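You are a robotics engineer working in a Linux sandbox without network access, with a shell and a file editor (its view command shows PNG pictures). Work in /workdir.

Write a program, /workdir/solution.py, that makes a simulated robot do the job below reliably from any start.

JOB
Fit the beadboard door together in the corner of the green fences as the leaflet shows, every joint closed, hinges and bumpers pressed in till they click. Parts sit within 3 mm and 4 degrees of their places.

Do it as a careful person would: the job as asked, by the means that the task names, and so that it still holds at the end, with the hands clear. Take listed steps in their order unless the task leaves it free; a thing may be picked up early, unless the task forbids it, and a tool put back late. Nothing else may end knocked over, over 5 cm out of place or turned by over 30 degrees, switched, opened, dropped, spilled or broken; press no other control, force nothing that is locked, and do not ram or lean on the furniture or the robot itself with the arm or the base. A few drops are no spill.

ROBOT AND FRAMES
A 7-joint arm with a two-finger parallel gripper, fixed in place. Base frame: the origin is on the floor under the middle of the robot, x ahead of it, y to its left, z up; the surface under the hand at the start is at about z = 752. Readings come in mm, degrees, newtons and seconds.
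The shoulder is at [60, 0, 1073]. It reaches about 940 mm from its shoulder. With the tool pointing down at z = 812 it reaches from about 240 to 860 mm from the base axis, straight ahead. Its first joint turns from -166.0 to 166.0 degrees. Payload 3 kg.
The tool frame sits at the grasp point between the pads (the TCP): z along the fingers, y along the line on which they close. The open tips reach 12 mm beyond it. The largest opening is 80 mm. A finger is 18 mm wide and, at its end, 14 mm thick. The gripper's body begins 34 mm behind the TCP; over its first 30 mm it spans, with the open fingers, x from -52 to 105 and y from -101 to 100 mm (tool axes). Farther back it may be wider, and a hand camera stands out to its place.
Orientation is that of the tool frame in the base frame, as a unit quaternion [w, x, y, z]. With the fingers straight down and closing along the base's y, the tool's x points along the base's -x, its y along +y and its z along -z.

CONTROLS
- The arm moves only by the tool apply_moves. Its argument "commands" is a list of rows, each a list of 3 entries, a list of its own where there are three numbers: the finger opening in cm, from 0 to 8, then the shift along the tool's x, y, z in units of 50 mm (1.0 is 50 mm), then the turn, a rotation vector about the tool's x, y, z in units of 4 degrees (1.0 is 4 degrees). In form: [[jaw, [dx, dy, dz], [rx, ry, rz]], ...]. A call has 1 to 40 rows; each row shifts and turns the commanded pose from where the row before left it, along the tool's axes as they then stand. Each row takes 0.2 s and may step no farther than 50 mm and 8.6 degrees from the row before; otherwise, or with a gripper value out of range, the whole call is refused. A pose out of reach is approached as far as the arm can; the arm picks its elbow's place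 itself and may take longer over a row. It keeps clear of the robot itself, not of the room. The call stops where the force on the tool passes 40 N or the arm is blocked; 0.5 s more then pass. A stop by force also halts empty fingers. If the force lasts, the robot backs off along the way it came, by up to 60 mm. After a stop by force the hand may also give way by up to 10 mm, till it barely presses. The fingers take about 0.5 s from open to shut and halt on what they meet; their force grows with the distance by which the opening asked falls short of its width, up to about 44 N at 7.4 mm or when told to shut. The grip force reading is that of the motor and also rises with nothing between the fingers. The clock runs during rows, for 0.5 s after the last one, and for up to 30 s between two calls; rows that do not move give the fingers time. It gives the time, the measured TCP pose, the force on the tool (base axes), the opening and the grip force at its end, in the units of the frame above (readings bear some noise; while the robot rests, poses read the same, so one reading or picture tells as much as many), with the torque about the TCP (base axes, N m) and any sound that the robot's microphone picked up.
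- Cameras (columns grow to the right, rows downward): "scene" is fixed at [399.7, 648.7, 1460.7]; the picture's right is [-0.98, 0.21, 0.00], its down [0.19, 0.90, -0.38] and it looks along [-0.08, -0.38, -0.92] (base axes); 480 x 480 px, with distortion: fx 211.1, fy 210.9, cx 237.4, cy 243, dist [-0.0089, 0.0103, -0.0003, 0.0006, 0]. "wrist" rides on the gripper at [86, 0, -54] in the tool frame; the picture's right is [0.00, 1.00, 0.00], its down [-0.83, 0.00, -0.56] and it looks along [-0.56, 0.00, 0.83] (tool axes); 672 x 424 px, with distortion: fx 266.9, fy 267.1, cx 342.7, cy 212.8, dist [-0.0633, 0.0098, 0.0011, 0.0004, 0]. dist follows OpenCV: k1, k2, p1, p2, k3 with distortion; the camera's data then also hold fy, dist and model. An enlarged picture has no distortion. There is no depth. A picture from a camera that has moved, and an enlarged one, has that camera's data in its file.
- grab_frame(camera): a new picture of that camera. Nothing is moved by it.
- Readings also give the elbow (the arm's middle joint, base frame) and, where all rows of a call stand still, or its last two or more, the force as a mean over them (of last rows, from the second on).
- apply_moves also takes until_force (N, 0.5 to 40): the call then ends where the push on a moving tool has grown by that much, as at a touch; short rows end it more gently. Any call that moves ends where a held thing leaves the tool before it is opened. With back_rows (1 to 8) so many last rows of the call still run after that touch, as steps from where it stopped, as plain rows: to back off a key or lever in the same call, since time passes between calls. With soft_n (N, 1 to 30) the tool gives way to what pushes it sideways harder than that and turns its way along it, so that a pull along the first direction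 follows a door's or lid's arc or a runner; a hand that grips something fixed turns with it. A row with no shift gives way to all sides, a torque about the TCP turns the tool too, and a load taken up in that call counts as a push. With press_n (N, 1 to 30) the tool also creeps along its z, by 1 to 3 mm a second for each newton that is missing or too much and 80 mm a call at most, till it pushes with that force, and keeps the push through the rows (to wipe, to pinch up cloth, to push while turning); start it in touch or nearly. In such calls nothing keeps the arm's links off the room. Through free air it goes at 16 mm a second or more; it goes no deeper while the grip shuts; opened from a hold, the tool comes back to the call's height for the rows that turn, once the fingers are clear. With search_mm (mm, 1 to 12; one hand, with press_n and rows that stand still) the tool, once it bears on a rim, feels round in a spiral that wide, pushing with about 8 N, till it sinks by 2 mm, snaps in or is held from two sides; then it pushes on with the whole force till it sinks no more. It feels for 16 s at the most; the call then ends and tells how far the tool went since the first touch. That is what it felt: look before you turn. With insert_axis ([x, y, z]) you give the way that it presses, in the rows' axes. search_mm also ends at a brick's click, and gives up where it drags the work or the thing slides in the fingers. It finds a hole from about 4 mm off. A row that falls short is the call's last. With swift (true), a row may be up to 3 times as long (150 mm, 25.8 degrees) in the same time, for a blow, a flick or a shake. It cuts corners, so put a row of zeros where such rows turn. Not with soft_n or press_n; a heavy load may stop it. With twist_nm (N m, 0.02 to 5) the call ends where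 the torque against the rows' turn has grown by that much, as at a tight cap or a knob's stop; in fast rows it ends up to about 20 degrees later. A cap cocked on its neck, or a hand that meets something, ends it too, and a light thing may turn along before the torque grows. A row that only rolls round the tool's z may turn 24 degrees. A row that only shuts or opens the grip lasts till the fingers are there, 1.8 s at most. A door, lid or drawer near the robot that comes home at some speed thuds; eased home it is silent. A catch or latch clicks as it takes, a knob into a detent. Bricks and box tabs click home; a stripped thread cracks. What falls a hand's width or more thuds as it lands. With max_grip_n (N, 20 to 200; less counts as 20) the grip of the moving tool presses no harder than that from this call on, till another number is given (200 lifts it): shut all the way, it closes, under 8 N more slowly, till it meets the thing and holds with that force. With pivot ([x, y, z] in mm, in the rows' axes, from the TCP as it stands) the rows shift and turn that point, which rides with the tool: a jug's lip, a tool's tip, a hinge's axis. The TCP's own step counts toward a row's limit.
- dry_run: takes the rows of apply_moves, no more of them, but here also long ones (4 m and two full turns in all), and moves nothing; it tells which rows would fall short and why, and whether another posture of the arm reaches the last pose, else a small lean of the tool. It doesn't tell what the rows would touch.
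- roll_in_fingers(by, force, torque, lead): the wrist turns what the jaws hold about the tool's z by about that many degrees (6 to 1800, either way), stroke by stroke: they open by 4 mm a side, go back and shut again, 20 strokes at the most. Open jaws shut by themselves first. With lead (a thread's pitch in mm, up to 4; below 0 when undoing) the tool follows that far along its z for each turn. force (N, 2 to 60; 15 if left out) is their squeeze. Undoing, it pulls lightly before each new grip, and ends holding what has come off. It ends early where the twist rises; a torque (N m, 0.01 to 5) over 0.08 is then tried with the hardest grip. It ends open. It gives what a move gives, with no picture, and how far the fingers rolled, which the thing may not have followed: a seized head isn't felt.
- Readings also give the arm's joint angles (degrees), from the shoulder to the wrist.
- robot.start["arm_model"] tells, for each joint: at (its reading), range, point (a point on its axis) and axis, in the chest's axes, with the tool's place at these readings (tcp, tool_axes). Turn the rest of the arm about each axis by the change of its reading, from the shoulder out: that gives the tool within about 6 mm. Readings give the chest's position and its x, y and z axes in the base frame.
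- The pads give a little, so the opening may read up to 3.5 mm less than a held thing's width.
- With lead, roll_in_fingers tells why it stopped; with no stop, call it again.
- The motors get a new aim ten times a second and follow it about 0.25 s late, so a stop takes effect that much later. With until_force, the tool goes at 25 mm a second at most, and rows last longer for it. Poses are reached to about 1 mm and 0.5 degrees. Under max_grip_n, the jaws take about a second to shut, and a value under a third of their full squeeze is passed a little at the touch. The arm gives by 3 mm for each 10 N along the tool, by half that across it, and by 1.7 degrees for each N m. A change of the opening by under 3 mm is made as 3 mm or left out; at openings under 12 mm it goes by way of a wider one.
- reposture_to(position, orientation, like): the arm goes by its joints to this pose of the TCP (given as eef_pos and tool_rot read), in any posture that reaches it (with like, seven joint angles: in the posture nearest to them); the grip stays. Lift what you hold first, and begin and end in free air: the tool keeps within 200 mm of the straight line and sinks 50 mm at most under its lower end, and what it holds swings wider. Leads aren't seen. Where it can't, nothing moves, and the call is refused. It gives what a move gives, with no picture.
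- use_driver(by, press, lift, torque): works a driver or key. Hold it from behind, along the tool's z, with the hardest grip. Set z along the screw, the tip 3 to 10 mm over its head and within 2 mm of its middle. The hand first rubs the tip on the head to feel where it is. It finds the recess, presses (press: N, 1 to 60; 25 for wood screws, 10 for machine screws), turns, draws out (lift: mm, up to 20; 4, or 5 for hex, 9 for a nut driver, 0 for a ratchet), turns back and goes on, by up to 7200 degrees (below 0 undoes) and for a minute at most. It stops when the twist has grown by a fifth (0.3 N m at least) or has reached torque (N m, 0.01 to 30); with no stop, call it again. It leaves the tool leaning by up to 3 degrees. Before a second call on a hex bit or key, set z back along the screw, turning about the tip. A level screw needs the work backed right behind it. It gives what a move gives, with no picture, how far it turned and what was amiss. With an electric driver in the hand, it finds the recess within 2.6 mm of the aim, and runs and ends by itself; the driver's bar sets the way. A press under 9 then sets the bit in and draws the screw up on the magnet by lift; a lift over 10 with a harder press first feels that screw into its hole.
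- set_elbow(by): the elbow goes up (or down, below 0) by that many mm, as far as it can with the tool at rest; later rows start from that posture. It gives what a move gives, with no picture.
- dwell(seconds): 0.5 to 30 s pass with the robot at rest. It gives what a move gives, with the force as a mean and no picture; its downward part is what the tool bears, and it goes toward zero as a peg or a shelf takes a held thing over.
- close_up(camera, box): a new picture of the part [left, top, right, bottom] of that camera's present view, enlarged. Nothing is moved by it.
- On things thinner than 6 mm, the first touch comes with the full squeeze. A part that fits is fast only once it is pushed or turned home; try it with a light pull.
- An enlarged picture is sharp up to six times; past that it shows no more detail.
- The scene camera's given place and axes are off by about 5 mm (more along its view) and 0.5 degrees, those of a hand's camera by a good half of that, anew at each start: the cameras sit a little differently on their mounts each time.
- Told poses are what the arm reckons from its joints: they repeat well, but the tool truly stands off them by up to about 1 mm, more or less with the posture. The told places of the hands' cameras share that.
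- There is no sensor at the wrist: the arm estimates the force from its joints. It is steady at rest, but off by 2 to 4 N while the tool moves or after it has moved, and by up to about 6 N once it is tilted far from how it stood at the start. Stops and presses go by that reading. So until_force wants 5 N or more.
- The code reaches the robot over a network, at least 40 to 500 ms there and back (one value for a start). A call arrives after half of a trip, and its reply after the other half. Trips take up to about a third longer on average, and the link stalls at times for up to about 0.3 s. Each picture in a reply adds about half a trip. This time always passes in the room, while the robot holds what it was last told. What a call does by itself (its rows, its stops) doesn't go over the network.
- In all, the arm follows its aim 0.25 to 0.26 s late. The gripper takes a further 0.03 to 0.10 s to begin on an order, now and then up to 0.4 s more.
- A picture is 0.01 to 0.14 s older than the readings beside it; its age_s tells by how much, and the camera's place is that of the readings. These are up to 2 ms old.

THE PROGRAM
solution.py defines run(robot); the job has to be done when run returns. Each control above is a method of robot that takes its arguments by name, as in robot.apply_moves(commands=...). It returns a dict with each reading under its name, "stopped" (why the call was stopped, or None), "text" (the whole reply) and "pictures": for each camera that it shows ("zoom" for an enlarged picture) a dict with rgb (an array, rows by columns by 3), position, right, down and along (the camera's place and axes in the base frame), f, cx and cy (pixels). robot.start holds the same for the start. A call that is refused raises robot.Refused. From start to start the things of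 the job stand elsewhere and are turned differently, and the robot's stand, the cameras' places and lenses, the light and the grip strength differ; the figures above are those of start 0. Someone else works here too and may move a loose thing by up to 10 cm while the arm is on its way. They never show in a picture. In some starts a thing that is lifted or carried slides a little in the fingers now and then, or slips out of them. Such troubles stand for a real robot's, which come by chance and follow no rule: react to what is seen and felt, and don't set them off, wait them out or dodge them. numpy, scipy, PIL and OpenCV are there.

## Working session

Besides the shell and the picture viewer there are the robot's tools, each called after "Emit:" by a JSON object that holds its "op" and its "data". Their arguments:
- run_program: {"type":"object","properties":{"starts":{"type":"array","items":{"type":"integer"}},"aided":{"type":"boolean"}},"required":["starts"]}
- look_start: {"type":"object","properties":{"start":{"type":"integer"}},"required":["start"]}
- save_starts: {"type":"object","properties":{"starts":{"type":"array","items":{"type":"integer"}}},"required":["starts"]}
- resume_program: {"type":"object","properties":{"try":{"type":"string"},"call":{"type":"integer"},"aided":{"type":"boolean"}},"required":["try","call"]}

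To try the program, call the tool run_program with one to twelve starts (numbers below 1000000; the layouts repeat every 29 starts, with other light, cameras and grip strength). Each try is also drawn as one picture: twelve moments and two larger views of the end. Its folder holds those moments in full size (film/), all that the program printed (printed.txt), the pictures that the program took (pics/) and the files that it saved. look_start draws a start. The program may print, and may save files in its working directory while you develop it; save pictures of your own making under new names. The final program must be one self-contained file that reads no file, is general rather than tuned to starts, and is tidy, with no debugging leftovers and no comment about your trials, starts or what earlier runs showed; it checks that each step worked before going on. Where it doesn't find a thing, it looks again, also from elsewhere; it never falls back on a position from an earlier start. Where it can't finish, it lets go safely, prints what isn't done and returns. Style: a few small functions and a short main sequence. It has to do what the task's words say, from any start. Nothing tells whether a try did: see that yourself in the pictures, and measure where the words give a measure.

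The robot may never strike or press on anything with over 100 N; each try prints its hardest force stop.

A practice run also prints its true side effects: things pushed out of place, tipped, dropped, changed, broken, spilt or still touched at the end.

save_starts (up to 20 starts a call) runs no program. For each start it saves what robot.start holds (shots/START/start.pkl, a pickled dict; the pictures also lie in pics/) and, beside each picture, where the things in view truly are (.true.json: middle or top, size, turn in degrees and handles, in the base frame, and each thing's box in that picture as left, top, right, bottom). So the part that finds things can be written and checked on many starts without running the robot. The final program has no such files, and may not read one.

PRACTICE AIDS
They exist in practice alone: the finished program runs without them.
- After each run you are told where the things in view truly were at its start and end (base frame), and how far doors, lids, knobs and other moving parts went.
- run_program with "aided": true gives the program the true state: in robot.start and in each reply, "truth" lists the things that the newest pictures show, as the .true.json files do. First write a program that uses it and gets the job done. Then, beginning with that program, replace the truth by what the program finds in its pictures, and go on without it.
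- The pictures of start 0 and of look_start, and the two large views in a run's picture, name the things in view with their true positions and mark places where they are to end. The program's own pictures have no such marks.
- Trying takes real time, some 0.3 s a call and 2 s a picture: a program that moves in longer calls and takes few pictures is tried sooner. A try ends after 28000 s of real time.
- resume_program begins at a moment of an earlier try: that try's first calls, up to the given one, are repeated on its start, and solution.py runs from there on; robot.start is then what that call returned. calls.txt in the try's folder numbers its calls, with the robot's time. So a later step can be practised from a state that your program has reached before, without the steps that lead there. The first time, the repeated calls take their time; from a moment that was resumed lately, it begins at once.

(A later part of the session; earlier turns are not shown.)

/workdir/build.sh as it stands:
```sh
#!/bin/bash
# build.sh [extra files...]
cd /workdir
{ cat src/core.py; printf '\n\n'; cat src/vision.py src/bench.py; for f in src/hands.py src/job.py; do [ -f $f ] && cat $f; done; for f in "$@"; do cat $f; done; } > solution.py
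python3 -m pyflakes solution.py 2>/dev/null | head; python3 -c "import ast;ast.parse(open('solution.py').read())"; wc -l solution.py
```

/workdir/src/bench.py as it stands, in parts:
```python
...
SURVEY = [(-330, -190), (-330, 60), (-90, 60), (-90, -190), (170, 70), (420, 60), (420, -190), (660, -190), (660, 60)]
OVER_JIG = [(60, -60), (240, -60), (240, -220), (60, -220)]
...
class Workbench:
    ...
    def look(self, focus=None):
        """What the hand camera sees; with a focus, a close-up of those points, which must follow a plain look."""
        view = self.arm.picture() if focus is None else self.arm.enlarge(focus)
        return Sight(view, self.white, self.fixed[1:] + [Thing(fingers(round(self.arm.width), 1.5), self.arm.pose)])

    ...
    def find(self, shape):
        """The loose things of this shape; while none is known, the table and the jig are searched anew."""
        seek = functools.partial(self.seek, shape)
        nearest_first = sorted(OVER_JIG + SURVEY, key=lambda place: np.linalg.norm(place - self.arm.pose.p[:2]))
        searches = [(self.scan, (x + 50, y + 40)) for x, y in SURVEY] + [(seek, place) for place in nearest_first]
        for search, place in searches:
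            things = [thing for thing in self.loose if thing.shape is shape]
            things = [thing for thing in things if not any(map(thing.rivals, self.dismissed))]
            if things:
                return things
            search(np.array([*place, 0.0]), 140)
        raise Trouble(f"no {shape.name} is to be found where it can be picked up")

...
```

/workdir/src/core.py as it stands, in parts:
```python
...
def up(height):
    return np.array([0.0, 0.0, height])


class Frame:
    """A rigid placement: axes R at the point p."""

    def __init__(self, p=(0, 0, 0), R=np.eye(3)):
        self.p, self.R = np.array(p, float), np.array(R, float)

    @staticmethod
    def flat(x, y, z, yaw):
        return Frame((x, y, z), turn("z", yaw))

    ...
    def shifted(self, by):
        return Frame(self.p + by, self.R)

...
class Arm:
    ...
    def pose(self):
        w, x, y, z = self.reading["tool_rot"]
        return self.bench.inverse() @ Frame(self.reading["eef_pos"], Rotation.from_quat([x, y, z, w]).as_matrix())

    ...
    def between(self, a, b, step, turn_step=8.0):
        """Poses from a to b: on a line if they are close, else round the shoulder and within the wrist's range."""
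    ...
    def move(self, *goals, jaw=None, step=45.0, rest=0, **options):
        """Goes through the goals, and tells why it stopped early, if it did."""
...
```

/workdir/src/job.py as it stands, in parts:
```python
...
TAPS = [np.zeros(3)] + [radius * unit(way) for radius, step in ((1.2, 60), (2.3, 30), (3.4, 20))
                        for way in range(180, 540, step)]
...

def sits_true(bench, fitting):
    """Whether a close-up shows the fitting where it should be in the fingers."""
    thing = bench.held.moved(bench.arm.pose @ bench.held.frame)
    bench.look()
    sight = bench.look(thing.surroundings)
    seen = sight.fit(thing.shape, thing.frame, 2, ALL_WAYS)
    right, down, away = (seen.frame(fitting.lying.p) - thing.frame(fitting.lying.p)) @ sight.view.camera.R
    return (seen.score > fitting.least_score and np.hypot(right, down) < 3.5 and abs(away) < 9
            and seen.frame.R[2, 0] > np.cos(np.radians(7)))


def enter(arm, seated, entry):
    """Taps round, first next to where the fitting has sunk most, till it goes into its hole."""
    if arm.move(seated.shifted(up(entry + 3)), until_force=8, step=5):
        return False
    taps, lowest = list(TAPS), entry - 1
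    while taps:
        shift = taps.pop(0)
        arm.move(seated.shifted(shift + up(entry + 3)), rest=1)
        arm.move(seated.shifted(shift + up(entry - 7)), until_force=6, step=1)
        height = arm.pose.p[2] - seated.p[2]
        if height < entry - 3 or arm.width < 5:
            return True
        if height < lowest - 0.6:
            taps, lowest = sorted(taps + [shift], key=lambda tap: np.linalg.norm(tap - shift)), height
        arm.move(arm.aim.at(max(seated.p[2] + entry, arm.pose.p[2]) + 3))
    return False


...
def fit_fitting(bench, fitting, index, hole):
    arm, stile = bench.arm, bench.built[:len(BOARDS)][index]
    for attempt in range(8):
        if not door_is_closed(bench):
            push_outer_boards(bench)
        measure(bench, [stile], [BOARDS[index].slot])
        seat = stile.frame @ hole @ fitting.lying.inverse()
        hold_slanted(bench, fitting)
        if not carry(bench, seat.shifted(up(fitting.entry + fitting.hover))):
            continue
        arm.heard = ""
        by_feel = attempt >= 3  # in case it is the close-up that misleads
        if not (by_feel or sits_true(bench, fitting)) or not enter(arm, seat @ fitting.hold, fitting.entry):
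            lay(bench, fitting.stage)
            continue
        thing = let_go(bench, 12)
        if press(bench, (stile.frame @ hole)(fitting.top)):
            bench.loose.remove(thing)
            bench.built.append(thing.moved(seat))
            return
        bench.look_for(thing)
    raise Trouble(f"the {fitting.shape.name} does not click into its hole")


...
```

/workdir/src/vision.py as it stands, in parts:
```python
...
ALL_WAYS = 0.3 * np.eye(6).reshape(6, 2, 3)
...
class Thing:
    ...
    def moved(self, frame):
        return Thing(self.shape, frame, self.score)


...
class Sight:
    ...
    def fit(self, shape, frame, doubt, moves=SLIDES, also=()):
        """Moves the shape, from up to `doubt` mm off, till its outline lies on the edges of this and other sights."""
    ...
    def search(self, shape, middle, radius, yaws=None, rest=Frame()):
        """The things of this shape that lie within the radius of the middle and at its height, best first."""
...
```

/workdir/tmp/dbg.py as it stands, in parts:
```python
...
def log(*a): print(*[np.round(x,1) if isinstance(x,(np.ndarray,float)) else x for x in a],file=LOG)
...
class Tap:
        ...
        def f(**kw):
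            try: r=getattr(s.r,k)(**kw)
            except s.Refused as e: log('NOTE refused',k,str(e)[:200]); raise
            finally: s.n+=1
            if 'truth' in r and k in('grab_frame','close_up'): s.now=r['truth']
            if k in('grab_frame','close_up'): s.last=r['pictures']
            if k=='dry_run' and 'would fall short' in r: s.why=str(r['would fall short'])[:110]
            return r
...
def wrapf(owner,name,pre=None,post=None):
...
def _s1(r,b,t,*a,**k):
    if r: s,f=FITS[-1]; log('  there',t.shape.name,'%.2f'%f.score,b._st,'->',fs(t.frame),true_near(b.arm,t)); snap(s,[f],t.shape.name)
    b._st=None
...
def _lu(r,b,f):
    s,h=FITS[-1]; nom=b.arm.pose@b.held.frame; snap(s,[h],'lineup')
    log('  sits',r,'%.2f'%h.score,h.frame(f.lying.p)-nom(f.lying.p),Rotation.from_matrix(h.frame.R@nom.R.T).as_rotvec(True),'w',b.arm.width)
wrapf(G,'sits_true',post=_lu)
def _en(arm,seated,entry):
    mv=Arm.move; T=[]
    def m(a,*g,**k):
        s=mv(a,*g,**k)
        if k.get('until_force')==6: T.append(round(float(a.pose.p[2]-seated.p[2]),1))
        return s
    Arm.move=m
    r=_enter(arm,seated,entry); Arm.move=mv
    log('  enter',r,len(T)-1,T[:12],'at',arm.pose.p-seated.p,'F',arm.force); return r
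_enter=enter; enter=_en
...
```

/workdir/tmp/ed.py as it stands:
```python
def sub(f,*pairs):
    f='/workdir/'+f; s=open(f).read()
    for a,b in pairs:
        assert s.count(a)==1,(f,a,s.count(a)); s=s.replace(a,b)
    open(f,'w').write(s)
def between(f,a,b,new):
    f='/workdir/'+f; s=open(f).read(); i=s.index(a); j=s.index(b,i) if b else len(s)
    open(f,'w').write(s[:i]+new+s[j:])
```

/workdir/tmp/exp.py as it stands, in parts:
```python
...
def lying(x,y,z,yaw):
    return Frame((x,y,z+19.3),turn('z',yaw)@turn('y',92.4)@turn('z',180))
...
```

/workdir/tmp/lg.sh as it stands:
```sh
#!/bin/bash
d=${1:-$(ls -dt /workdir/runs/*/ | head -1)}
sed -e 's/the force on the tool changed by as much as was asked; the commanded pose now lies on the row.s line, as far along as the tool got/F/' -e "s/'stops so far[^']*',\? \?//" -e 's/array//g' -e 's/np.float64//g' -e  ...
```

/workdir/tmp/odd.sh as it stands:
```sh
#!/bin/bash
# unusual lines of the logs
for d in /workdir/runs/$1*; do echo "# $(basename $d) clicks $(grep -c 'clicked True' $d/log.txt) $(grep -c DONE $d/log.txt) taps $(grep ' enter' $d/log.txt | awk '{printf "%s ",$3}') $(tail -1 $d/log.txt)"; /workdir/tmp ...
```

```bash
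cd /workdir && cat > tmp/e1.py <<'E'
exec(open('/workdir/tmp/ed.py').read())
between('src/job.py','def sits_true','    while taps:','''def check_hold(bench, fitting):
    """Whether a close-up shows the fitting sitting well in the fingers, and how far off its foot is."""
    thing = bench.held.moved(bench.arm.pose @ bench.held.frame)
    bench.look()
    sight = bench.look(thing.surroundings)
    seen = sight.fit(thing.shape, thing.frame, 2, ALL_WAYS)
    offset = seen.frame(fitting.lying.p) - thing.frame(fitting.lying.p)
    right, down, away = offset @ sight.view.camera.R
    upright = seen.frame.R[2, 0] > np.cos(np.radians(7))
    return seen.score > fitting.least_score and np.hypot(right, down) < 3.5 and abs(away) < 9 and upright, offset


def nearest_first(shifts, shift):
    return sorted(shifts, key=lambda other: np.linalg.norm(other - shift))


def enter(arm, seated, entry, likely):
    """Taps round, from the likely shift on and then next to where the fitting has sunk most, till it goes in."""
    if arm.move(seated.shifted(up(entry + 3)), until_force=8, step=5):
        return False
    taps, lowest = nearest_first(TAPS, likely), entry - 1
''')
sub('src/job.py',('sorted(taps + [shift], key=lambda tap: np.linalg.norm(tap - shift)), height','nearest_first(taps + [shift], shift), height'),
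('''        by_feel = attempt >= 3  # in case it is the close-up that misleads
        if not (by_feel or sits_true(bench, fitting)) or not enter(arm, seat @ fitting.hold, fitting.entry):
''','''        sits_well, offset = check_hold(bench, fitting)
        by_feel = attempt >= 3  # in case it is the close-up that misleads
        if not (sits_well or by_feel) or not enter(arm, seat @ fitting.hold, fitting.entry, -0.6 * offset):
'''))
sub('src/job.py',('''def nearest_first(shifts, shift):
    return sorted(shifts, key=lambda other: np.linalg.norm(other - shift))


''',''))
sub('src/core.py',('''class Frame:
''','''def nearest_first(points, point):
    return sorted(points, key=lambda other: np.linalg.norm(other - point))


class Frame:
'''))
sub('src/bench.py',('''        nearest_first = sorted(OVER_JIG + SURVEY, key=lambda place: np.linalg.norm(place - self.arm.pose.p[:2]))
        searches = [(self.scan, (x + 50, y + 40)) for x, y in SURVEY] + [(seek, place) for place in nearest_first]
''','''        searches = [(self.scan, (x + 50, y + 40)) for x, y in SURVEY]
        searches += [(seek, place) for place in nearest_first(OVER_JIG + SURVEY, self.arm.pose.p[:2])]
'''))
sub('tmp/dbg.py',("wrapf(G,'sits_true',post=_lu)","wrapf(G,'check_hold',post=_lu)"),("log('  sits',r,","log('  sits',r[0],"),
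("def _en(arm,seated,entry):","def _en(arm,seated,entry,likely):"),("_enter(arm,seated,entry);","_enter(arm,seated,entry,likely);"),
("""    if r: s,f=FITS[-1]; log('  there',t.shape.name,'%.2f'%f.score,""","""    if r: s,f=FITS[-1]; f=t; log('  there',t.shape.name,'%.2f/%.2f'%(FITS[-2][1].score,FITS[-1][1].score),"""))
E
python3 tmp/e1.py && ./build.sh tmp/dbg.py && rm -rf runs/037*/pics runs/038*/pics; awk '/== slat 3/{c=1} /== second/{c=0} c' runs/044_start1174/log.txt | cut -c1-150 | head -50
```

```text
1634 solution.py
== slat 3 n 249 t 374.3
  drag slat (544.5 -226.3 0.0 y2.3) [145.   0.   0.] [29.  8.  0.]
  there slat 0.95 (544.5 -226.3 0.0 y2.3) -> (543.9 -226.2 0.0 y2.4) T(543.8 -226.7 6.2 y2 t0)
  LOST slat (558.4 -222.4 0.0 y2.4)
  scan [ 558. -222.    0.] ['bumper 0.99 (668.7 -123.3 0.0 y-50.4)', 'rail 0.98 (481.1 -203.2 0.0 y-173.2)', 'slat 0.97 (571.1 -218.9 0.0 y6.2)', 'hol
  SEEK slat [ 558. -222.    0.] ['0.97 (571.3 -219.0 0.0 y6.2) T(570.7 -219.7 6.2 y6 t0)'] cpu 2 n 273
  there slat 1.00 (571.3 -219.0 0.0 y6.2) -> (571.1 -218.2 0.0 y6.3) T(570.7 -219.7 6.2 y6 t0)
  grip cost 8 [96.  0.  0.]
!!STOP stopped in row 6: the held thing left the tool; th n 283 p [ 182. -110.   44.] a [90.  0.  0.] F [-1. -0.  0.] w 0.0 J [ 63.  39. -16. 111.  19
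  let go (181.4 -149.9 28.8 y-0.0) w 0.0
  there slat 0.86 (180.9 -150.0 18.5 y0.0) -> (180.8 -149.8 18.5 y1.6) T(180.4 -151.4 25.2 y2 t0)
  push 180 -3.3
  push 90 -0.8
  measured True slat 0.97 (161.8 -129.5 18.5 y-0.2) T(160.6 -130.2 25.2 y-0 t0)
== slat 4 n 304 t 457.0
  drag slat (-391.4 -157.9 0.0 y146.2) [136. -20.   0.] [ 22. -21.   0.]
  there slat 0.89 (-391.4 -157.9 0.0 y146.2) -> (-392.4 -156.0 0.0 y146.4) T(-391.7 -158.6 6.2 y-34 t0)
  LOST slat (-381.6 -166.4 0.0 y146.4)
  scan [-382. -166.    0.] ['slat 1.00 (-368.8 -178.5 0.0 y140.7)']
  SEEK slat [-382. -166.    0.] ['1.00 (-368.8 -178.5 0.0 y140.7) T(-370.5 -178.4 6.2 y-39 t0)'] cpu 3 n 323
  there slat 0.95 (-368.8 -178.5 0.0 y140.7) -> (-370.0 -178.7 0.0 y140.8) T(-370.5 -178.4 6.2 y-39 t0)
  grip cost 0 [-129.    0.    0.]
!!STOP stopped in row 13: the held thing left the tool; t n 332 p [ -63. -164.   57.] a [158.  -0.  -0.] F [-1.  1.  0.] w 0.0 J [ 73.  36.  -4. 112. 
  LOST slat (-63.5 -163.6 41.7 y67.9)
  scan [ -63. -164.   42.] ['slat 0.99 (-113.7 -168.0 0.0 y79.1)']
  SEEK slat [ -63. -164.   42.] ['0.99 (-113.7 -168.0 0.0 y79.1) T(-114.5 -167.4 6.2 y-101 t0)'] cpu 2 n 345
  there slat 0.97 (-113.7 -168.0 0.0 y79.1) -> (-113.9 -167.1 0.0 y79.2) T(-114.5 -167.4 6.2 y-101 t0)
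  grip cost 0 [169.   0.   0.]
  let go (223.6 -148.9 18.0 y-0.3) w 41.7
  there slat 0.97 (223.5 -150.0 18.5 y0.0) -> (224.3 -148.1 17.3 y-0.7 t14) T(225.0 -149.3 23.2 y179 t14)
  push 180 -4.3
  push 90 -0.6
  measured True slat 0.98 (204.4 -129.6 18.5 y0.1) T(203.8 -130.9 25.2 y180 t0)
```

Emit:
{"op": "run_program", "data": {"starts": [2048,2050,2051,2053,2054,2056,2057,2058,2030,2033,2036,2039], "aided": true}}

```text
start 2048: the program ran to its end; ended at 894 s after 562 calls; force stops 0; side effects: none; picture: runs/045_start2048/film.png
truly, at the start (base frame, mm): hinge stile middle [292.0, 484.0, 749.0], turned -49.0 degrees; closing stile middle [633.0, 171.0, 749.0], turned 134.0 degrees; door rail middle [213.0, 542.0, 749.0], turned -52.0 degrees; door rail middle [649.0, 50.0, 749.0], turned 135.0 degrees; beadboard slat middle [130.0, 609.0, 746.0], turned -55.0 degrees; beadboard slat middle [698.0, -24.0, 746.0], turned -38.0 degrees; beadboard slat middle [448.0, 708.0, 746.0], turned 109.0 degrees; beadboard slat middle [134.0, 746.0, 746.0], turned -35.0 degrees; press-in hinge middle [865.0, 23.0, 758.0], turned 32.0 degrees; press-in hinge middle [828.0, 180.0, 758.0], turned -171.0 degrees; door bumper middle [513.0, 55.0, 746.0], turned 2.0 degrees; door bumper middle [790.0, -126.0, 746.0], turned 42.0 degrees
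truly, at the end (base frame, mm): hinge stile middle [397.0, 430.0, 761.0], turned -45.0 degrees; closing stile middle [557.0, 271.0, 761.0], turned 135.0 degrees; door rail middle [550.0, 423.0, 761.0], turned -135.0 degrees; door rail middle [405.0, 278.0, 761.0], turned 45.0 degrees; beadboard slat middle [432.0, 396.0, 765.0], turned 135.0 degrees; beadboard slat middle [492.0, 336.0, 765.0], turned -45.0 degrees; beadboard slat middle [522.0, 306.0, 765.0], turned -45.0 degrees; beadboard slat middle [462.0, 366.0, 765.0], turned -45.0 degrees; press-in hinge middle [341.0, 380.0, 801.0], turned -45.0 degrees; press-in hinge middle [447.0, 487.0, 801.0], turned -45.0 degrees; door bumper middle [486.0, 183.0, 771.0], turned -29.0 degrees; door bumper middle [644.0, 341.0, 771.0], turned -122.0 degrees; door leaflet middle [748.0, 582.0, 873.0], turned -53.0 degrees
The door is fitted together.

start 2050: the program ran to its end; ended at 847 s after 571 calls; force stops 0; side effects: none; picture: runs/045_start2050/film.png
truly, at the start (base frame, mm): hinge stile middle [245.0, 574.0, 749.0], turned -55.0 degrees; closing stile middle [561.0, 236.0, 749.0], turned 130.0 degrees; door rail middle [89.0, 559.0, 749.0], turned -44.0 degrees; door rail middle [584.0, 121.0, 749.0], turned 136.0 degrees; beadboard slat middle [40.0, 617.0, 746.0], turned -45.0 degrees; beadboard slat middle [614.0, 40.0, 746.0], turned -43.0 degrees; beadboard slat middle [161.0, 776.0, 746.0], turned -110.0 degrees; beadboard slat middle [-27.0, 742.0, 746.0], turned -136.0 degrees; press-in hinge middle [731.0, -58.0, 758.0], turned 97.0 degrees; press-in hinge middle [801.0, 122.0, 758.0], turned 84.0 degrees; door bumper middle [772.0, 347.0, 746.0], turned -89.0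 degrees
truly, at the end (base frame, mm): hinge stile middle [291.0, 466.0, 761.0], turned -45.0 degrees; closing stile middle [451.0, 306.0, 761.0], turned 135.0 degrees; door rail middle [444.0, 459.0, 761.0], turned -135.0 degrees; door rail middle [299.0, 313.0, 761.0], turned 45.0 degrees; beadboard slat middle [386.0, 371.0, 765.0], turned -45.0 degrees; beadboard slat middle [416.0, 341.0, 765.0], turned -45.0 degrees; beadboard slat middle [326.0, 432.0, 765.0], turned 135.0 degrees; beadboard slat middle [356.0, 402.0, 765.0], turned 135.0 degrees; press-in hinge middle [341.0, 522.0, 801.0], turned -45.0 degrees; press-in hinge middle [235.0, 416.0, 801.0], turned -45.0 degrees; door bumper middle [538.0, 377.0, 771.0], turned -154.0 degrees; door bumper middle [380.0, 218.0, 771.0], turned -29.0 degrees; door leaflet middle [564.0, 693.0, 873.0], turned -27.0 degrees
The door is fitted together.

start 2051: the program ran to its end; ended at 875 s after 585 calls; force stops 0; side effects: none; picture: runs/045_start2051/film.png
truly, at the start (base frame, mm): hinge stile middle [240.0, 575.0, 749.0], turned -38.0 degrees; closing stile middle [621.0, 397.0, 749.0], turned 43.0 degrees; door rail middle [76.0, 564.0, 749.0], turned -40.0 degrees; door rail middle [558.0, 148.0, 749.0], turned 105.0 degrees; beadboard slat middle [40.0, 641.0, 746.0], turned -45.0 degrees; beadboard slat middle [639.0, 48.0, 746.0], turned -45.0 degrees; beadboard slat middle [181.0, 784.0, 746.0], turned -80.0 degrees; beadboard slat middle [-32.0, 725.0, 746.0], turned 106.0 degrees; press-in hinge middle [749.0, 29.0, 758.0], turned 165.0 degrees; press-in hinge middle [808.0, 170.0, 758.0], turned -127.0 degrees; door bumper middle [378.0, 110.0, 746.0], turned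 -11.0 degrees; door bumper middle [771.0, 371.0, 746.0], turned -86.0 degrees; bumper holder middle [635.0, -41.0, 748.0], turned 45.0 degrees
truly, at the end (base frame, mm): hinge stile middle [291.0, 466.0, 761.0], turned -45.0 degrees; closing stile middle [451.0, 306.0, 761.0], turned 135.0 degrees; door rail middle [444.0, 459.0, 761.0], turned -135.0 degrees; door rail middle [299.0, 313.0, 761.0], turned 45.0 degrees; beadboard slat middle [326.0, 432.0, 765.0], turned -45.0 degrees; beadboard slat middle [386.0, 371.0, 765.0], turned -45.0 degrees; beadboard slat middle [417.0, 341.0, 765.0], turned 135.0 degrees; beadboard slat middle [356.0, 402.0, 765.0], turned -45.0 degrees; press-in hinge middle [235.0, 416.0, 801.0], turned -46.0 degrees; press-in hinge middle [341.0, 522.0, 801.0], turned -45.0 degrees; door bumper middle [380.0, 218.0, 771.0], turned -31.0 degrees; door bumper middle [538.0, 377.0, 771.0], turned -150.0 degrees; door leaflet middle [608.0, 673.0, 873.0], turned -38.0 degrees
The door is fitted together.

start 2053: the program ran to its end; ended at 1303 s after 873 calls; force stops 0; side effects: none; picture: runs/045_start2053/film.png
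truly, at the start (base frame, mm): hinge stile middle [295.0, 620.0, 749.0], turned 127.0 degrees; closing stile middle [612.0, 282.0, 749.0], turned 136.0 degrees; door rail middle [106.0, 566.0, 749.0], turned -40.0 degrees; door rail middle [581.0, 125.0, 749.0], turned 126.0 degrees; beadboard slat middle [47.0, 616.0, 746.0], turned -45.0 degrees; beadboard slat middle [655.0, 65.0, 746.0], turned -46.0 degrees; beadboard slat middle [246.0, 840.0, 746.0], turned 47.0 degrees; beadboard slat middle [-61.0, 708.0, 746.0], turned 99.0 degrees; press-in hinge middle [766.0, 12.0, 758.0], turned -52.0 degrees; press-in hinge middle [828.0, 289.0, 758.0], turned -27.0 degrees; door bumper middle [455.0, 106.0, 746.0], turned -85.0 degrees; door bumper middle [497.0, 21.0, 746.0], turned 126.0 degrees
truly, at the end (base frame, mm): hinge stile middle [291.0, 466.0, 761.0], turned -45.0 degrees; closing stile middle [451.0, 306.0, 761.0], turned 135.0 degrees; door rail middle [444.0, 459.0, 761.0], turned -135.0 degrees; door rail middle [299.0, 313.0, 761.0], turned 45.0 degrees; beadboard slat middle [356.0, 402.0, 765.0], turned -45.0 degrees; beadboard slat middle [386.0, 371.0, 765.0], turned 135.0 degrees; beadboard slat middle [417.0, 341.0, 765.0], turned -45.0 degrees; beadboard slat middle [326.0, 432.0, 765.0], turned -45.0 degrees; press-in hinge middle [341.0, 522.0, 801.0], turned -45.0 degrees; press-in hinge middle [235.0, 416.0, 801.0], turned -45.0 degrees; door bumper middle [380.0, 218.0, 771.0], turned -62.0 degrees; door bumper middle [538.0, 377.0, 771.0], turned -121.0 degrees; door leaflet middle [714.0, 613.0, 873.0], turned -46.0 degrees
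The door is fitted together.

start 2054: the program ran to its end; ended at 967 s after 633 calls; force stops 1, the hardest at 40 N; side effects: none; picture: runs/045_start2054/film.png
truly, at the start (base frame, mm): hinge stile middle [332.0, 447.0, 749.0], turned -45.0 degrees; closing stile middle [666.0, 112.0, 749.0], turned 131.0 degrees; door rail middle [248.0, 485.0, 749.0], turned -35.0 degrees; door rail middle [709.0, 34.0, 749.0], turned 137.0 degrees; beadboard slat middle [156.0, 529.0, 746.0], turned -50.0 degrees; beadboard slat middle [764.0, -29.0, 746.0], turned -48.0 degrees; beadboard slat middle [435.0, 665.0, 746.0], turned -162.0 degrees; beadboard slat middle [152.0, 683.0, 746.0], turned 116.0 degrees; press-in hinge middle [824.0, 250.0, 758.0], turned 35.0 degrees; press-in hinge middle [918.0, 145.0, 758.0], turned 21.0 degrees; door bumper middle [656.0, -81.0, 746.0], turned 64.0 degrees; door bumper middle [914.0, -137.0, 746.0], turned 68.0 degrees
truly, at the end (base frame, mm): hinge stile middle [433.0, 395.0, 761.0], turned -45.0 degrees; closing stile middle [592.0, 235.0, 761.0], turned 135.0 degrees; door rail middle [585.0, 388.0, 761.0], turned -135.0 degrees; door rail middle [440.0, 243.0, 761.0], turned 45.0 degrees; beadboard slat middle [467.0, 361.0, 765.0], turned 135.0 degrees; beadboard slat middle [558.0, 270.0, 765.0], turned 135.0 degrees; beadboard slat middle [497.0, 331.0, 765.0], turned 135.0 degrees; beadboard slat middle [527.0, 301.0, 765.0], turned -45.0 degrees; press-in hinge middle [482.0, 451.0, 801.0], turned -45.0 degrees; press-in hinge middle [376.0, 345.0, 801.0], turned -45.0 degrees; door bumper middle [521.0, 148.0, 771.0], turned -60.0 degrees; door bumper middle [680.0, 306.0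, 771.0], turned -120.0 degrees; door leaflet middle [822.0, 551.0, 873.0], turned -38.0 degrees
The door is fitted together.

start 2056: the program ran to its end; ended at 1126 s after 687 calls; force stops 0; side effects: none; picture: runs/045_start2056/film.png
truly, at the start (base frame, mm): hinge stile middle [275.0, 547.0, 749.0], turned -42.0 degrees; closing stile middle [604.0, 190.0, 749.0], turned 130.0 degrees; door rail middle [183.0, 566.0, 749.0], turned -45.0 degrees; door rail middle [656.0, 113.0, 749.0], turned 140.0 degrees; beadboard slat middle [144.0, 621.0, 746.0], turned -44.0 degrees; beadboard slat middle [726.0, 78.0, 746.0], turned -46.0 degrees; beadboard slat middle [239.0, 808.0, 746.0], turned 32.0 degrees; beadboard slat middle [98.0, 680.0, 746.0], turned -39.0 degrees; press-in hinge middle [828.0, 203.0, 758.0], turned 102.0 degrees; press-in hinge middle [847.0, 55.0, 758.0], turned 145.0 degrees; door bumper middle [882.0, 113.0, 746.0], turned -75.0 degrees
truly, at the end (base frame, mm): hinge stile middle [362.0, 466.0, 761.0], turned -45.0 degrees; closing stile middle [521.0, 306.0, 761.0], turned 135.0 degrees; door rail middle [369.0, 313.0, 761.0], turned 45.0 degrees; door rail middle [514.0, 459.0, 761.0], turned -135.0 degrees; beadboard slat middle [487.0, 341.0, 765.0], turned -45.0 degrees; beadboard slat middle [427.0, 401.0, 765.0], turned 135.0 degrees; beadboard slat middle [457.0, 371.0, 765.0], turned -45.0 degrees; beadboard slat middle [396.0, 431.0, 765.0], turned -45.0 degrees; press-in hinge middle [306.0, 416.0, 801.0], turned -45.0 degrees; press-in hinge middle [412.0, 522.0, 801.0], turned -45.0 degrees; door bumper middle [451.0, 218.0, 771.0], turned -58.0 degrees; door bumper middle [609.0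, 377.0, 771.0], turned -148.0 degrees; door leaflet middle [625.0, 706.0, 873.0], turned -26.0 degrees
The door is fitted together.

start 2057: the program ran to its end; ended at 1055 s after 605 calls; force stops 0; side effects: none; picture: runs/045_start2057/film.png
truly, at the start (base frame, mm): hinge stile middle [251.0, 567.0, 749.0], turned -43.0 degrees; closing stile middle [617.0, 286.0, 749.0], turned 132.0 degrees; door rail middle [204.0, 646.0, 749.0], turned -52.0 degrees; door rail middle [629.0, 164.0, 749.0], turned 132.0 degrees; beadboard slat middle [86.0, 675.0, 746.0], turned -43.0 degrees; beadboard slat middle [696.0, 123.0, 746.0], turned -47.0 degrees; beadboard slat middle [448.0, 779.0, 746.0], turned 25.0 degrees; beadboard slat middle [35.0, 747.0, 746.0], turned -55.0 degrees; press-in hinge middle [848.0, 59.0, 758.0], turned -83.0 degrees; press-in hinge middle [801.0, 315.0, 758.0], turned -82.0 degrees; door bumper middle [737.0, -25.0, 746.0], turned 84.0 degrees; door bumper middle [888.0, 179.0, 746.0], turned 142.0 degrees
truly, at the end (base frame, mm): hinge stile middle [362.0, 536.0, 761.0], turned -45.0 degrees; closing stile middle [521.0, 377.0, 761.0], turned 135.0 degrees; door rail middle [515.0, 529.0, 761.0], turned -135.0 degrees; door rail middle [369.0, 384.0, 761.0], turned 45.0 degrees; beadboard slat middle [397.0, 502.0, 765.0], turned -45.0 degrees; beadboard slat middle [427.0, 472.0, 765.0], turned -45.0 degrees; beadboard slat middle [487.0, 411.0, 765.0], turned -45.0 degrees; beadboard slat middle [457.0, 442.0, 765.0], turned 135.0 degrees; press-in hinge middle [412.0, 592.0, 801.0], turned -45.0 degrees; press-in hinge middle [306.0, 486.0, 801.0], turned -46.0 degrees; door bumper middle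 [451.0, 289.0, 771.0], turned -29.0 degrees; door bumper middle [609.0, 447.0, 771.0], turned -123.0 degrees; door leaflet middle [802.0, 615.0, 873.0], turned -48.0 degrees
The door is fitted together.

start 2058: the program ran to its end; ended at 1079 s after 588 calls; force stops 0; side effects: none; picture: runs/045_start2058/film.png
truly, at the start (base frame, mm): hinge stile middle [256.0, 439.0, 749.0], turned -41.0 degrees; closing stile middle [603.0, 111.0, 749.0], turned 132.0 degrees; door rail middle [364.0, 727.0, 749.0], turned -128.0 degrees; door rail middle [635.0, 23.0, 749.0], turned 136.0 degrees; beadboard slat middle [122.0, 510.0, 746.0], turned 106.0 degrees; beadboard slat middle [789.0, 46.0, 746.0], turned -53.0 degrees; beadboard slat middle [292.0, 675.0, 746.0], turned 36.0 degrees; beadboard slat middle [63.0, 662.0, 746.0], turned -81.0 degrees; press-in hinge middle [818.0, 238.0, 758.0], turned -96.0 degrees; press-in hinge middle [660.0, 349.0, 758.0], turned -64.0 degrees; door bumper middle [730.0, -202.0, 746.0], turned 2.0 degrees
truly, at the end (base frame, mm): hinge stile middle [362.0, 395.0, 761.0], turned -45.0 degrees; closing stile middle [521.0, 235.0, 761.0], turned 135.0 degrees; door rail middle [514.0, 388.0, 761.0], turned -135.0 degrees; door rail middle [369.0, 243.0, 761.0], turned 45.0 degrees; beadboard slat middle [487.0, 270.0, 765.0], turned -45.0 degrees; beadboard slat middle [426.0, 331.0, 765.0], turned -45.0 degrees; beadboard slat middle [396.0, 361.0, 765.0], turned -45.0 degrees; beadboard slat middle [457.0, 301.0, 765.0], turned 135.0 degrees; press-in hinge middle [412.0, 451.0, 801.0], turned -45.0 degrees; press-in hinge middle [306.0, 345.0, 801.0], turned -45.0 degrees; door bumper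 middle [609.0, 306.0, 771.0], turned -90.0 degrees; door bumper middle [451.0, 148.0, 771.0], turned -30.0 degrees; door leaflet middle [689.0, 578.0, 873.0], turned -42.0 degrees
The door is fitted together.

start 2030: the program ran to its end; ended at 919 s after 579 calls; force stops 0; side effects: none; picture: runs/045_start2030/film.png
truly, at the start (base frame, mm): hinge stile middle [287.0, 387.0, 749.0], turned -45.0 degrees; closing stile middle [625.0, 96.0, 749.0], turned 138.0 degrees; door rail middle [196.0, 455.0, 749.0], turned -44.0 degrees; door rail middle [659.0, -7.0, 749.0], turned 131.0 degrees; beadboard slat middle [175.0, 625.0, 746.0], turned -148.0 degrees; beadboard slat middle [725.0, -65.0, 746.0], turned -40.0 degrees; beadboard slat middle [333.0, 691.0, 746.0], turned 140.0 degrees; beadboard slat middle [-6.0, 600.0, 746.0], turned -44.0 degrees; press-in hinge middle [826.0, -149.0, 758.0], turned -141.0 degrees; press-in hinge middle [837.0, 89.0, 758.0], turned -154.0 degrees; door bumper middle [897.0, 18.0, 746.0], turned 2.0 degrees; door bumper middle [795.0, -215.0, 746.0], turned 113.0 degrees
truly, at the end (base frame, mm): hinge stile middle [397.0, 359.0, 761.0], turned -45.0 degrees; closing stile middle [557.0, 200.0, 761.0], turned 135.0 degrees; door rail middle [550.0, 353.0, 761.0], turned -135.0 degrees; door rail middle [405.0, 207.0, 761.0], turned 45.0 degrees; beadboard slat middle [492.0, 265.0, 765.0], turned 135.0 degrees; beadboard slat middle [432.0, 325.0, 765.0], turned -45.0 degrees; beadboard slat middle [462.0, 295.0, 765.0], turned 135.0 degrees; beadboard slat middle [523.0, 235.0, 765.0], turned -45.0 degrees; press-in hinge middle [447.0, 416.0, 801.0], turned -44.0 degrees; press-in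 hinge middle [341.0, 310.0, 801.0], turned -45.0 degrees; door bumper middle [644.0, 271.0, 771.0], turned -150.0 degrees; door bumper middle [486.0, 112.0, 771.0], turned -62.0 degrees; door leaflet middle [690.0, 556.0, 873.0], turned -56.0 degrees
The door is fitted together.

start 2033: the program ran to its end; ended at 1136 s after 639 calls; force stops 0; side effects: none; picture: runs/045_start2033/film.png
truly, at the start (base frame, mm): hinge stile middle [266.0, 522.0, 749.0], turned -42.0 degrees; closing stile middle [578.0, 188.0, 749.0], turned 138.0 degrees; door rail middle [174.0, 561.0, 749.0], turned -38.0 degrees; door rail middle [611.0, 92.0, 749.0], turned 131.0 degrees; beadboard slat middle [127.0, 627.0, 746.0], turned -47.0 degrees; beadboard slat middle [809.0, -48.0, 746.0], turned 127.0 degrees; beadboard slat middle [300.0, 729.0, 746.0], turned -133.0 degrees; beadboard slat middle [69.0, 714.0, 746.0], turned 117.0 degrees; press-in hinge middle [784.0, 237.0, 758.0], turned 82.0 degrees; press-in hinge middle [778.0, 91.0, 758.0], turned 120.0 degrees; door bumper middle [672.0, 56.0, 746.0], turned -89.0 degrees; door bumper middle [632.0, -18.0, 746.0], turned -135.0 degrees; bumper holder middle [706.0, -41.0, 748.0], turned 45.0 degrees
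truly, at the end (base frame, mm): hinge stile middle [362.0, 466.0, 761.0], turned -45.0 degrees; closing stile middle [521.0, 306.0, 761.0], turned 135.0 degrees; door rail middle [514.0, 459.0, 761.0], turned -135.0 degrees; door rail middle [369.0, 313.0, 761.0], turned 45.0 degrees; beadboard slat middle [457.0, 371.0, 765.0], turned 135.0 degrees; beadboard slat middle [487.0, 341.0, 765.0], turned -45.0 degrees; beadboard slat middle [396.0, 432.0, 765.0], turned 135.0 degrees; beadboard slat middle [426.0, 402.0, 765.0], turned -45.0 degrees; press-in hinge middle [412.0, 522.0, 801.0], turned -44.0 degrees; press-in hinge middle [306.0, 416.0, 801.0], turned -46.0 degrees; door bumper middle [451.0, 218.0, 771.0], turned -31.0 degrees; door bumper middle [609.0, 377.0, 771.0], turned -124.0 degrees; door leaflet middle [697.0, 569.0, 873.0], turned -48.0 degrees
The door is fitted together.

start 2036: the program ran to its end; ended at 987 s after 584 calls; force stops 0; side effects: none; picture: runs/045_start2036/film.png
truly, at the start (base frame, mm): hinge stile middle [202.0, 595.0, 749.0], turned -38.0 degrees; closing stile middle [660.0, 350.0, 749.0], turned -43.0 degrees; door rail middle [440.0, 621.0, 749.0], turned -139.0 degrees; door rail middle [483.0, 156.0, 749.0], turned 127.0 degrees; beadboard slat middle [35.0, 610.0, 746.0], turned 141.0 degrees; beadboard slat middle [586.0, 60.0, 746.0], turned -65.0 degrees; beadboard slat middle [153.0, 825.0, 746.0], turned -79.0 degrees; beadboard slat middle [-58.0, 709.0, 746.0], turned 122.0 degrees; press-in hinge middle [745.0, -20.0, 758.0], turned -85.0 degrees; press-in hinge middle [818.0, 167.0, 758.0], turned 143.0 degrees; door bumper middle [730.0, 164.0, 746.0], turned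 -44.0 degrees; door bumper middle [738.0, 117.0, 746.0], turned -55.0 degrees
truly, at the end (base frame, mm): hinge stile middle [291.0, 466.0, 761.0], turned -45.0 degrees; closing stile middle [451.0, 306.0, 761.0], turned 135.0 degrees; door rail middle [299.0, 313.0, 761.0], turned 45.0 degrees; door rail middle [444.0, 459.0, 761.0], turned -135.0 degrees; beadboard slat middle [356.0, 401.0, 765.0], turned 135.0 degrees; beadboard slat middle [386.0, 371.0, 765.0], turned 135.0 degrees; beadboard slat middle [417.0, 341.0, 765.0], turned -45.0 degrees; beadboard slat middle [326.0, 432.0, 765.0], turned -45.0 degrees; press-in hinge middle [235.0, 416.0, 801.0], turned -45.0 degrees; press-in hinge middle [341.0, 522.0, 801.0], turned -45.0 degrees; door bumper middle [538.0, 377.0, 771.0], turned -153.0 degrees; door bumper middle [380.0, 218.0, 771.0], turned -62.0 degrees; door leaflet middle [573.0, 721.0, 873.0], turned -43.0 degrees
The door is fitted together.

start 2039: the program ran to its end; ended at 849 s after 566 calls; force stops 0; side effects: none; picture: runs/045_start2039/film.png
truly, at the start (base frame, mm): hinge stile middle [320.0, 464.0, 749.0], turned -46.0 degrees; closing stile middle [681.0, 137.0, 749.0], turned 139.0 degrees; door rail middle [245.0, 497.0, 749.0], turned -43.0 degrees; door rail middle [702.0, 25.0, 749.0], turned 126.0 degrees; beadboard slat middle [163.0, 536.0, 746.0], turned -49.0 degrees; beadboard slat middle [759.0, -30.0, 746.0], turned -45.0 degrees; beadboard slat middle [567.0, 559.0, 746.0], turned -141.0 degrees; beadboard slat middle [211.0, 706.0, 746.0], turned -32.0 degrees; press-in hinge middle [863.0, -27.0, 758.0], turned 45.0 degrees; press-in hinge middle [887.0, 195.0,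 758.0], turned 35.0 degrees; door bumper middle [540.0, 42.0, 746.0], turned -62.0 degrees; door bumper middle [834.0, 140.0, 746.0], turned -70.0 degrees
truly, at the end (base frame, mm): hinge stile middle [433.0, 395.0, 761.0], turned -45.0 degrees; closing stile middle [592.0, 235.0, 761.0], turned 135.0 degrees; door rail middle [585.0, 388.0, 761.0], turned -135.0 degrees; door rail middle [440.0, 243.0, 761.0], turned 45.0 degrees; beadboard slat middle [497.0, 331.0, 765.0], turned 135.0 degrees; beadboard slat middle [527.0, 300.0, 765.0], turned -45.0 degrees; beadboard slat middle [558.0, 270.0, 765.0], turned 135.0 degrees; beadboard slat middle [467.0, 361.0, 765.0], turned -45.0 degrees; press-in hinge middle [483.0, 451.0, 801.0], turned -45.0 degrees; press-in hinge middle [377.0, 345.0, 801.0], turned -46.0 degrees; door bumper middle [521.0, 148.0, 771.0], turned -30.0 degrees; door bumper middle [680.0, 306.0, 771.0], turned -60.0 degrees; door leaflet middle [812.0, 541.0, 873.0], turned -40.0 degrees
The door is fitted together.
```

```bash
cd /workdir && tmp/odd.sh 045 130 400 | grep -E '^#|False|FAILED|Trouble|Error|thud|NOTE|force on' | cut -c1-150
```

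```text
# 045_start2030 clicks 4 1 taps 0 0 4 0  cpu 50.8 MB 289
# 045_start2033 clicks 4 1 taps 0 0 16 0  cpu 64.1 MB 297
# 045_start2036 clicks 4 1 taps 2 0 5 0  cpu 51.1 MB 290
# 045_start2039 clicks 4 1 taps 0 0 1 1  cpu 52.9 MB 304
# 045_start2048 clicks 4 1 taps 1 0 4 0  cpu 48.3 MB 285
# 045_start2050 clicks 4 1 taps 0 0 9 0  cpu 46.5 MB 290
# 045_start2051 clicks 4 1 taps 0 0 0 0  cpu 53.9 MB 291
# 045_start2053 clicks 4 1 taps 0 1 7 15 0  cpu 107.4 MB 309
survey n 77 NOTE {'hinge stile': 1, 'slat': 4, 'closing stile': 1, 'bumper': 1, 'rail': 2, 'holder': 1, 'hinge': 2} hinge 0.76 [ 6
 clicked False
# 045_start2054 clicks 4 1 taps 0 6 10 0  cpu 56.2 MB 308
!!STOP stopped in row 6: the force on the tool passed its n 103 p [ -75. -195. 31.] a [-167. -0. 0.] F [ 2. -1. 3.] w 13.9 J [ 74.
NOTE straighten [ 121. 75. -86. 118. 55. 68. -114.] [ 69. 17. -22. 122. -25. 52. -61.]
# 045_start2056 clicks 4 1 taps 5 0 0 1  cpu 83.6 MB 303
NOTE straighten [ 23. -0. 36. 143. -33. 49. -51.] [ 23. -0. 36. 143. -33. 49. -51.]
# 045_start2057 clicks 4 1 taps 0 0 9 0  cpu 50.2 MB 287
# 045_start2058 clicks 4 1 taps 0 1 0 1  cpu 52.3 MB 294
```

```bash
cd /workdir && cat > tmp/t23.py <<'E'
import re,glob,numpy as np
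np.set_printoptions(suppress=True,precision=1)
R={}
for f in sorted(glob.glob('/workdir/runs/04[456789]*/log.txt')):
    k=-1; 
    for l in open(f):
        if l.startswith('== hinge n') or l.startswith('== bumper'): k+=1
        if l.startswith('  sits'): s=[float(x) for x in re.search(r'\[(.*?)\]',l).group(1).split()]
        if l.startswith('  enter'):
            at=[float(x) for x in re.search(r'at \[(.*?)\]',l).group(1).split()]; n=int(l.split()[2])
            R.setdefault(k,[]).append([n]+at[:2]+s[:2])
for k,v in R.items():
    v=np.array(v); print(k,len(v),'mean n,at,sits',v.mean(0),'sd',v.std(0))
print(np.array(R[2]).T)
E
python3 tmp/t23.py; grep -B8 -A6 'clicked False' runs/045_start2053/log.txt | cut -c1-210; grep -B4 -A3 'force on' runs/045_start2054/log.txt | cut -c1-170
```

```text
0 24 mean n,at,sits [ 1.2  0.2 -0.3 -0.7  0.1] sd [2.3 0.9 0.6 0.8 0.6]
1 24 mean n,at,sits [ 1.5  0.2 -0.4 -0.7  0.1] sd [5.4 1.  0.5 1.2 0.5]
2 25 mean n,at,sits [ 3.9 -0.4 -0.5 -2.  -0.1] sd [4.8 1.2 0.7 3.  0.5]
3 24 mean n,at,sits [ 0.4 -0.1 -0.1 -0.2 -0.1] sd [1.2 0.4 0.4 0.5 0.8]
[[ 0.   0.   2.   0.   7.   0.   0.   0.   0.   7.   1.   1.   4.  16.
   5.   1.   4.   9.   0.   7.  15.  10.   0.   9.   0. ]
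 [ 0.1  0.7  0.2  0.1 -2.1 -0.1 -0.2 -0.  -0.5 -2.3 -1.8 -1.   0.4 -0.2
  -2.2 -0.8 -0.8  0.6 -0.1  3.2 -0.4 -0.9 -1.5 -0.6  1.1]
 [ 0.1 -0.  -0.6 -0.3 -0.3 -0.1 -0.2  0.4 -0.1 -0.4 -0.1 -0.5 -1.3 -1.2
  -1.6 -0.8 -0.7 -2.2 -0.1 -1.7 -1.  -1.  -0.2  0.6 -0. ]
 [-8.6 -4.4 -1.7 -7.   2.1  0.6 -5.6  0.7 -4.6  0.8  2.2  0.9 -2.6 -4.9
   1.4  0.7 -0.8 -5.9  0.3 -4.  -3.6 -2.9  1.5 -3.3 -2.3]
 [-0.6 -0.3 -0.6 -1.   0.2 -0.3 -0.9 -0.9 -0.9  0.5 -0.  -0.1  0.1  0.4
   0.   0.5  0.2  0.7  0.   0.3  0.6  0.5 -0.2 -0.1 -0.3]]
  grip cost 0 [138.   0.   0.]
  let go (262.7 -129.7 29.7 y-0.3) w 11.8
  there bumper 0.99/0.99 (262.0 -130.0 31.0 y0.0) -> (262.6 -128.8 31.0 y1.4) T(259.7 -129.8 36.8 y91 t90)
  there bumper 0.94/0.00 (262.6 -128.8 31.0 y1.4) -> (262.7 -129.0 31.0 y1.8) T(259.7 -129.8 36.8 y91 t90)
  grip cost 0 [ 2. 62.  0.]
  sits True 0.87 [-4.   0.3 -0.9] [-0.3 -3.8  0.7] w 11.4
  enter True 7 [8.1, 8.0, 8.1, 8.2, 8.1, 8.1, 8.3, 3.0] at [ 3.2 -1.7  3. ] F [ 1.3  0.1 -0.3]
  let go (263.1 -243.1 37.7 y73.7 t90) w 11.4
  clicked False
  LOST bumper (263.1 -243.1 37.7 y73.7 t90)
  scan [ 263. -243.   38.] ['holder 0.60 (278.8 -311.6 0.0 y90.2)']
  SEEK bumper [ 263. -243.   38.] ['0.95 (255.9 -240.7 31.0 y179.7) T(259.0 -240.8 36.8 y-89 t90)'] cpu 4 n 708
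  measured True hinge stile 0.49 (27.1 -129.0 12.0 y0.1) T(27.1 -130.4 20.8 y-0 t0)
  measured True rail 0.58 (140.9 -27.6 12.0 y-91.4) T(140.3 -27.2 20.8 y-90 t0)
  measured True rail 0.60 (141.9 -231.7 12.0 y90.1) T(140.9 -233.0 20.8 y90 t0)
  scan [ -81. -164.    0.] ['hinge stile 1.00 (-63.0 -198.8 0.0 y-0.0)', 'rail 0.98 (-166.8 -197.3 0.0 y9.9)']
  SEEK hinge stile [ -81. -164.    0.] ['1.00 (-63.0 -198.8 0.0 y-0.0) T(-62.0 -199.7 8.3 y-0 t0)'] cpu 2 n 97
  drag hinge stile (-63.0 -198.8 0.0 y-0.0) [-167.    0.    0.] [-29.   9.   0.]
  there hinge stile 0.98/0.98 (-63.0 -198.8 0.0 y-0.0) -> (-62.9 -198.8 0.0 y-0.0) T(-62.0 -199.7 8.3 y-0 t0)
!!STOP stopped in row 6: the force on the tool passed its n 103 p [ -75. -195.   31.] a [-167.   -0.    0.] F [ 2. -1.  3.] w 13.9 J [  74.   27.  -12.  136.   18.   18. 
  LOST hinge stile (-77.2 -194.4 0.0 y-0.0)
  scan [ -77. -194.    0.] ['hinge stile 1.00 (-73.6 -196.5 0.0 y-0.8)', 'rail 0.99 (-166.8 -197.2 0.0 y9.9)']
  SEEK hinge stile [ -77. -194.    0.] ['1.00 (-73.6 -196.5 0.0 y-0.8) T(-72.6 -197.5 8.3 y-1 t0)'] cpu 2 n 118
```

```bash
cd /workdir && cat > tmp/e1.py <<'E'
exec(open('/workdir/tmp/ed.py').read())
between('src/job.py','def check_hold','def enter','''def check_hold(bench, fitting):
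    """Whether a close-up shows the fitting sitting well in the fingers, and how far its tilt puts its foot off."""
    thing = bench.held.moved(bench.arm.pose @ bench.held.frame)
    bench.look()
    sight = bench.look(thing.surroundings)
    seen = sight.fit(thing.shape, thing.frame, 2, ALL_WAYS)
    right, down, away = (seen.frame(fitting.lying.p) - thing.frame(fitting.lying.p)) @ sight.view.camera.R
    sits_well = (seen.score > fitting.least_score and np.hypot(right, down) < 3.5 and abs(away) < 9
                 and seen.frame.R[2, 0] > np.cos(np.radians(7)))
    return sits_well, (seen.frame.R - thing.frame.R) @ (fitting.lying.p - fitting.hold.p)


''')
sub('src/job.py',('-0.6 * offset','-offset'))
E
python3 tmp/e1.py && ./build.sh && awk 'length>120' solution.py | wc -l; grep -n 'def fit_fitting' -A28 solution.py; rm -rf runs/044*/pics runs/045*/pics
```

```text
1465 solution.py
0
1409:def fit_fitting(bench, fitting, index, hole):
1410-    arm, stile = bench.arm, bench.built[:len(BOARDS)][index]
1411-    for attempt in range(8):
1412-        if not door_is_closed(bench):
1413-            push_outer_boards(bench)
1414-        measure(bench, [stile], [BOARDS[index].slot])
1415-        seat = stile.frame @ hole @ fitting.lying.inverse()
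1416-        hold_slanted(bench, fitting)
1417-        if not carry(bench, seat.shifted(up(fitting.entry + fitting.hover))):
1418-            continue
1419-        arm.heard = ""
1420-        sits_well, offset = check_hold(bench, fitting)
1421-        by_feel = attempt >= 3  # in case it is the close-up that misleads
1422-        if not (sits_well or by_feel) or not enter(arm, seat @ fitting.hold, fitting.entry, -offset):
1423-            lay(bench, fitting.stage)
1424-            continue
1425-        thing = let_go(bench, 12)
1426-        if press(bench, (stile.frame @ hole)(fitting.top)):
1427-            bench.loose.remove(thing)
1428-            bench.built.append(thing.moved(seat))
1429-            return
1430-        bench.look_for(thing)
1431-    raise Trouble(f"the {fitting.shape.name} does not click into its hole")
1432-
1433-
1434-# ---------------------------------------------------------------- the job
1435-
1436-def set_up(arm):
1437-    find_jig(arm)
```

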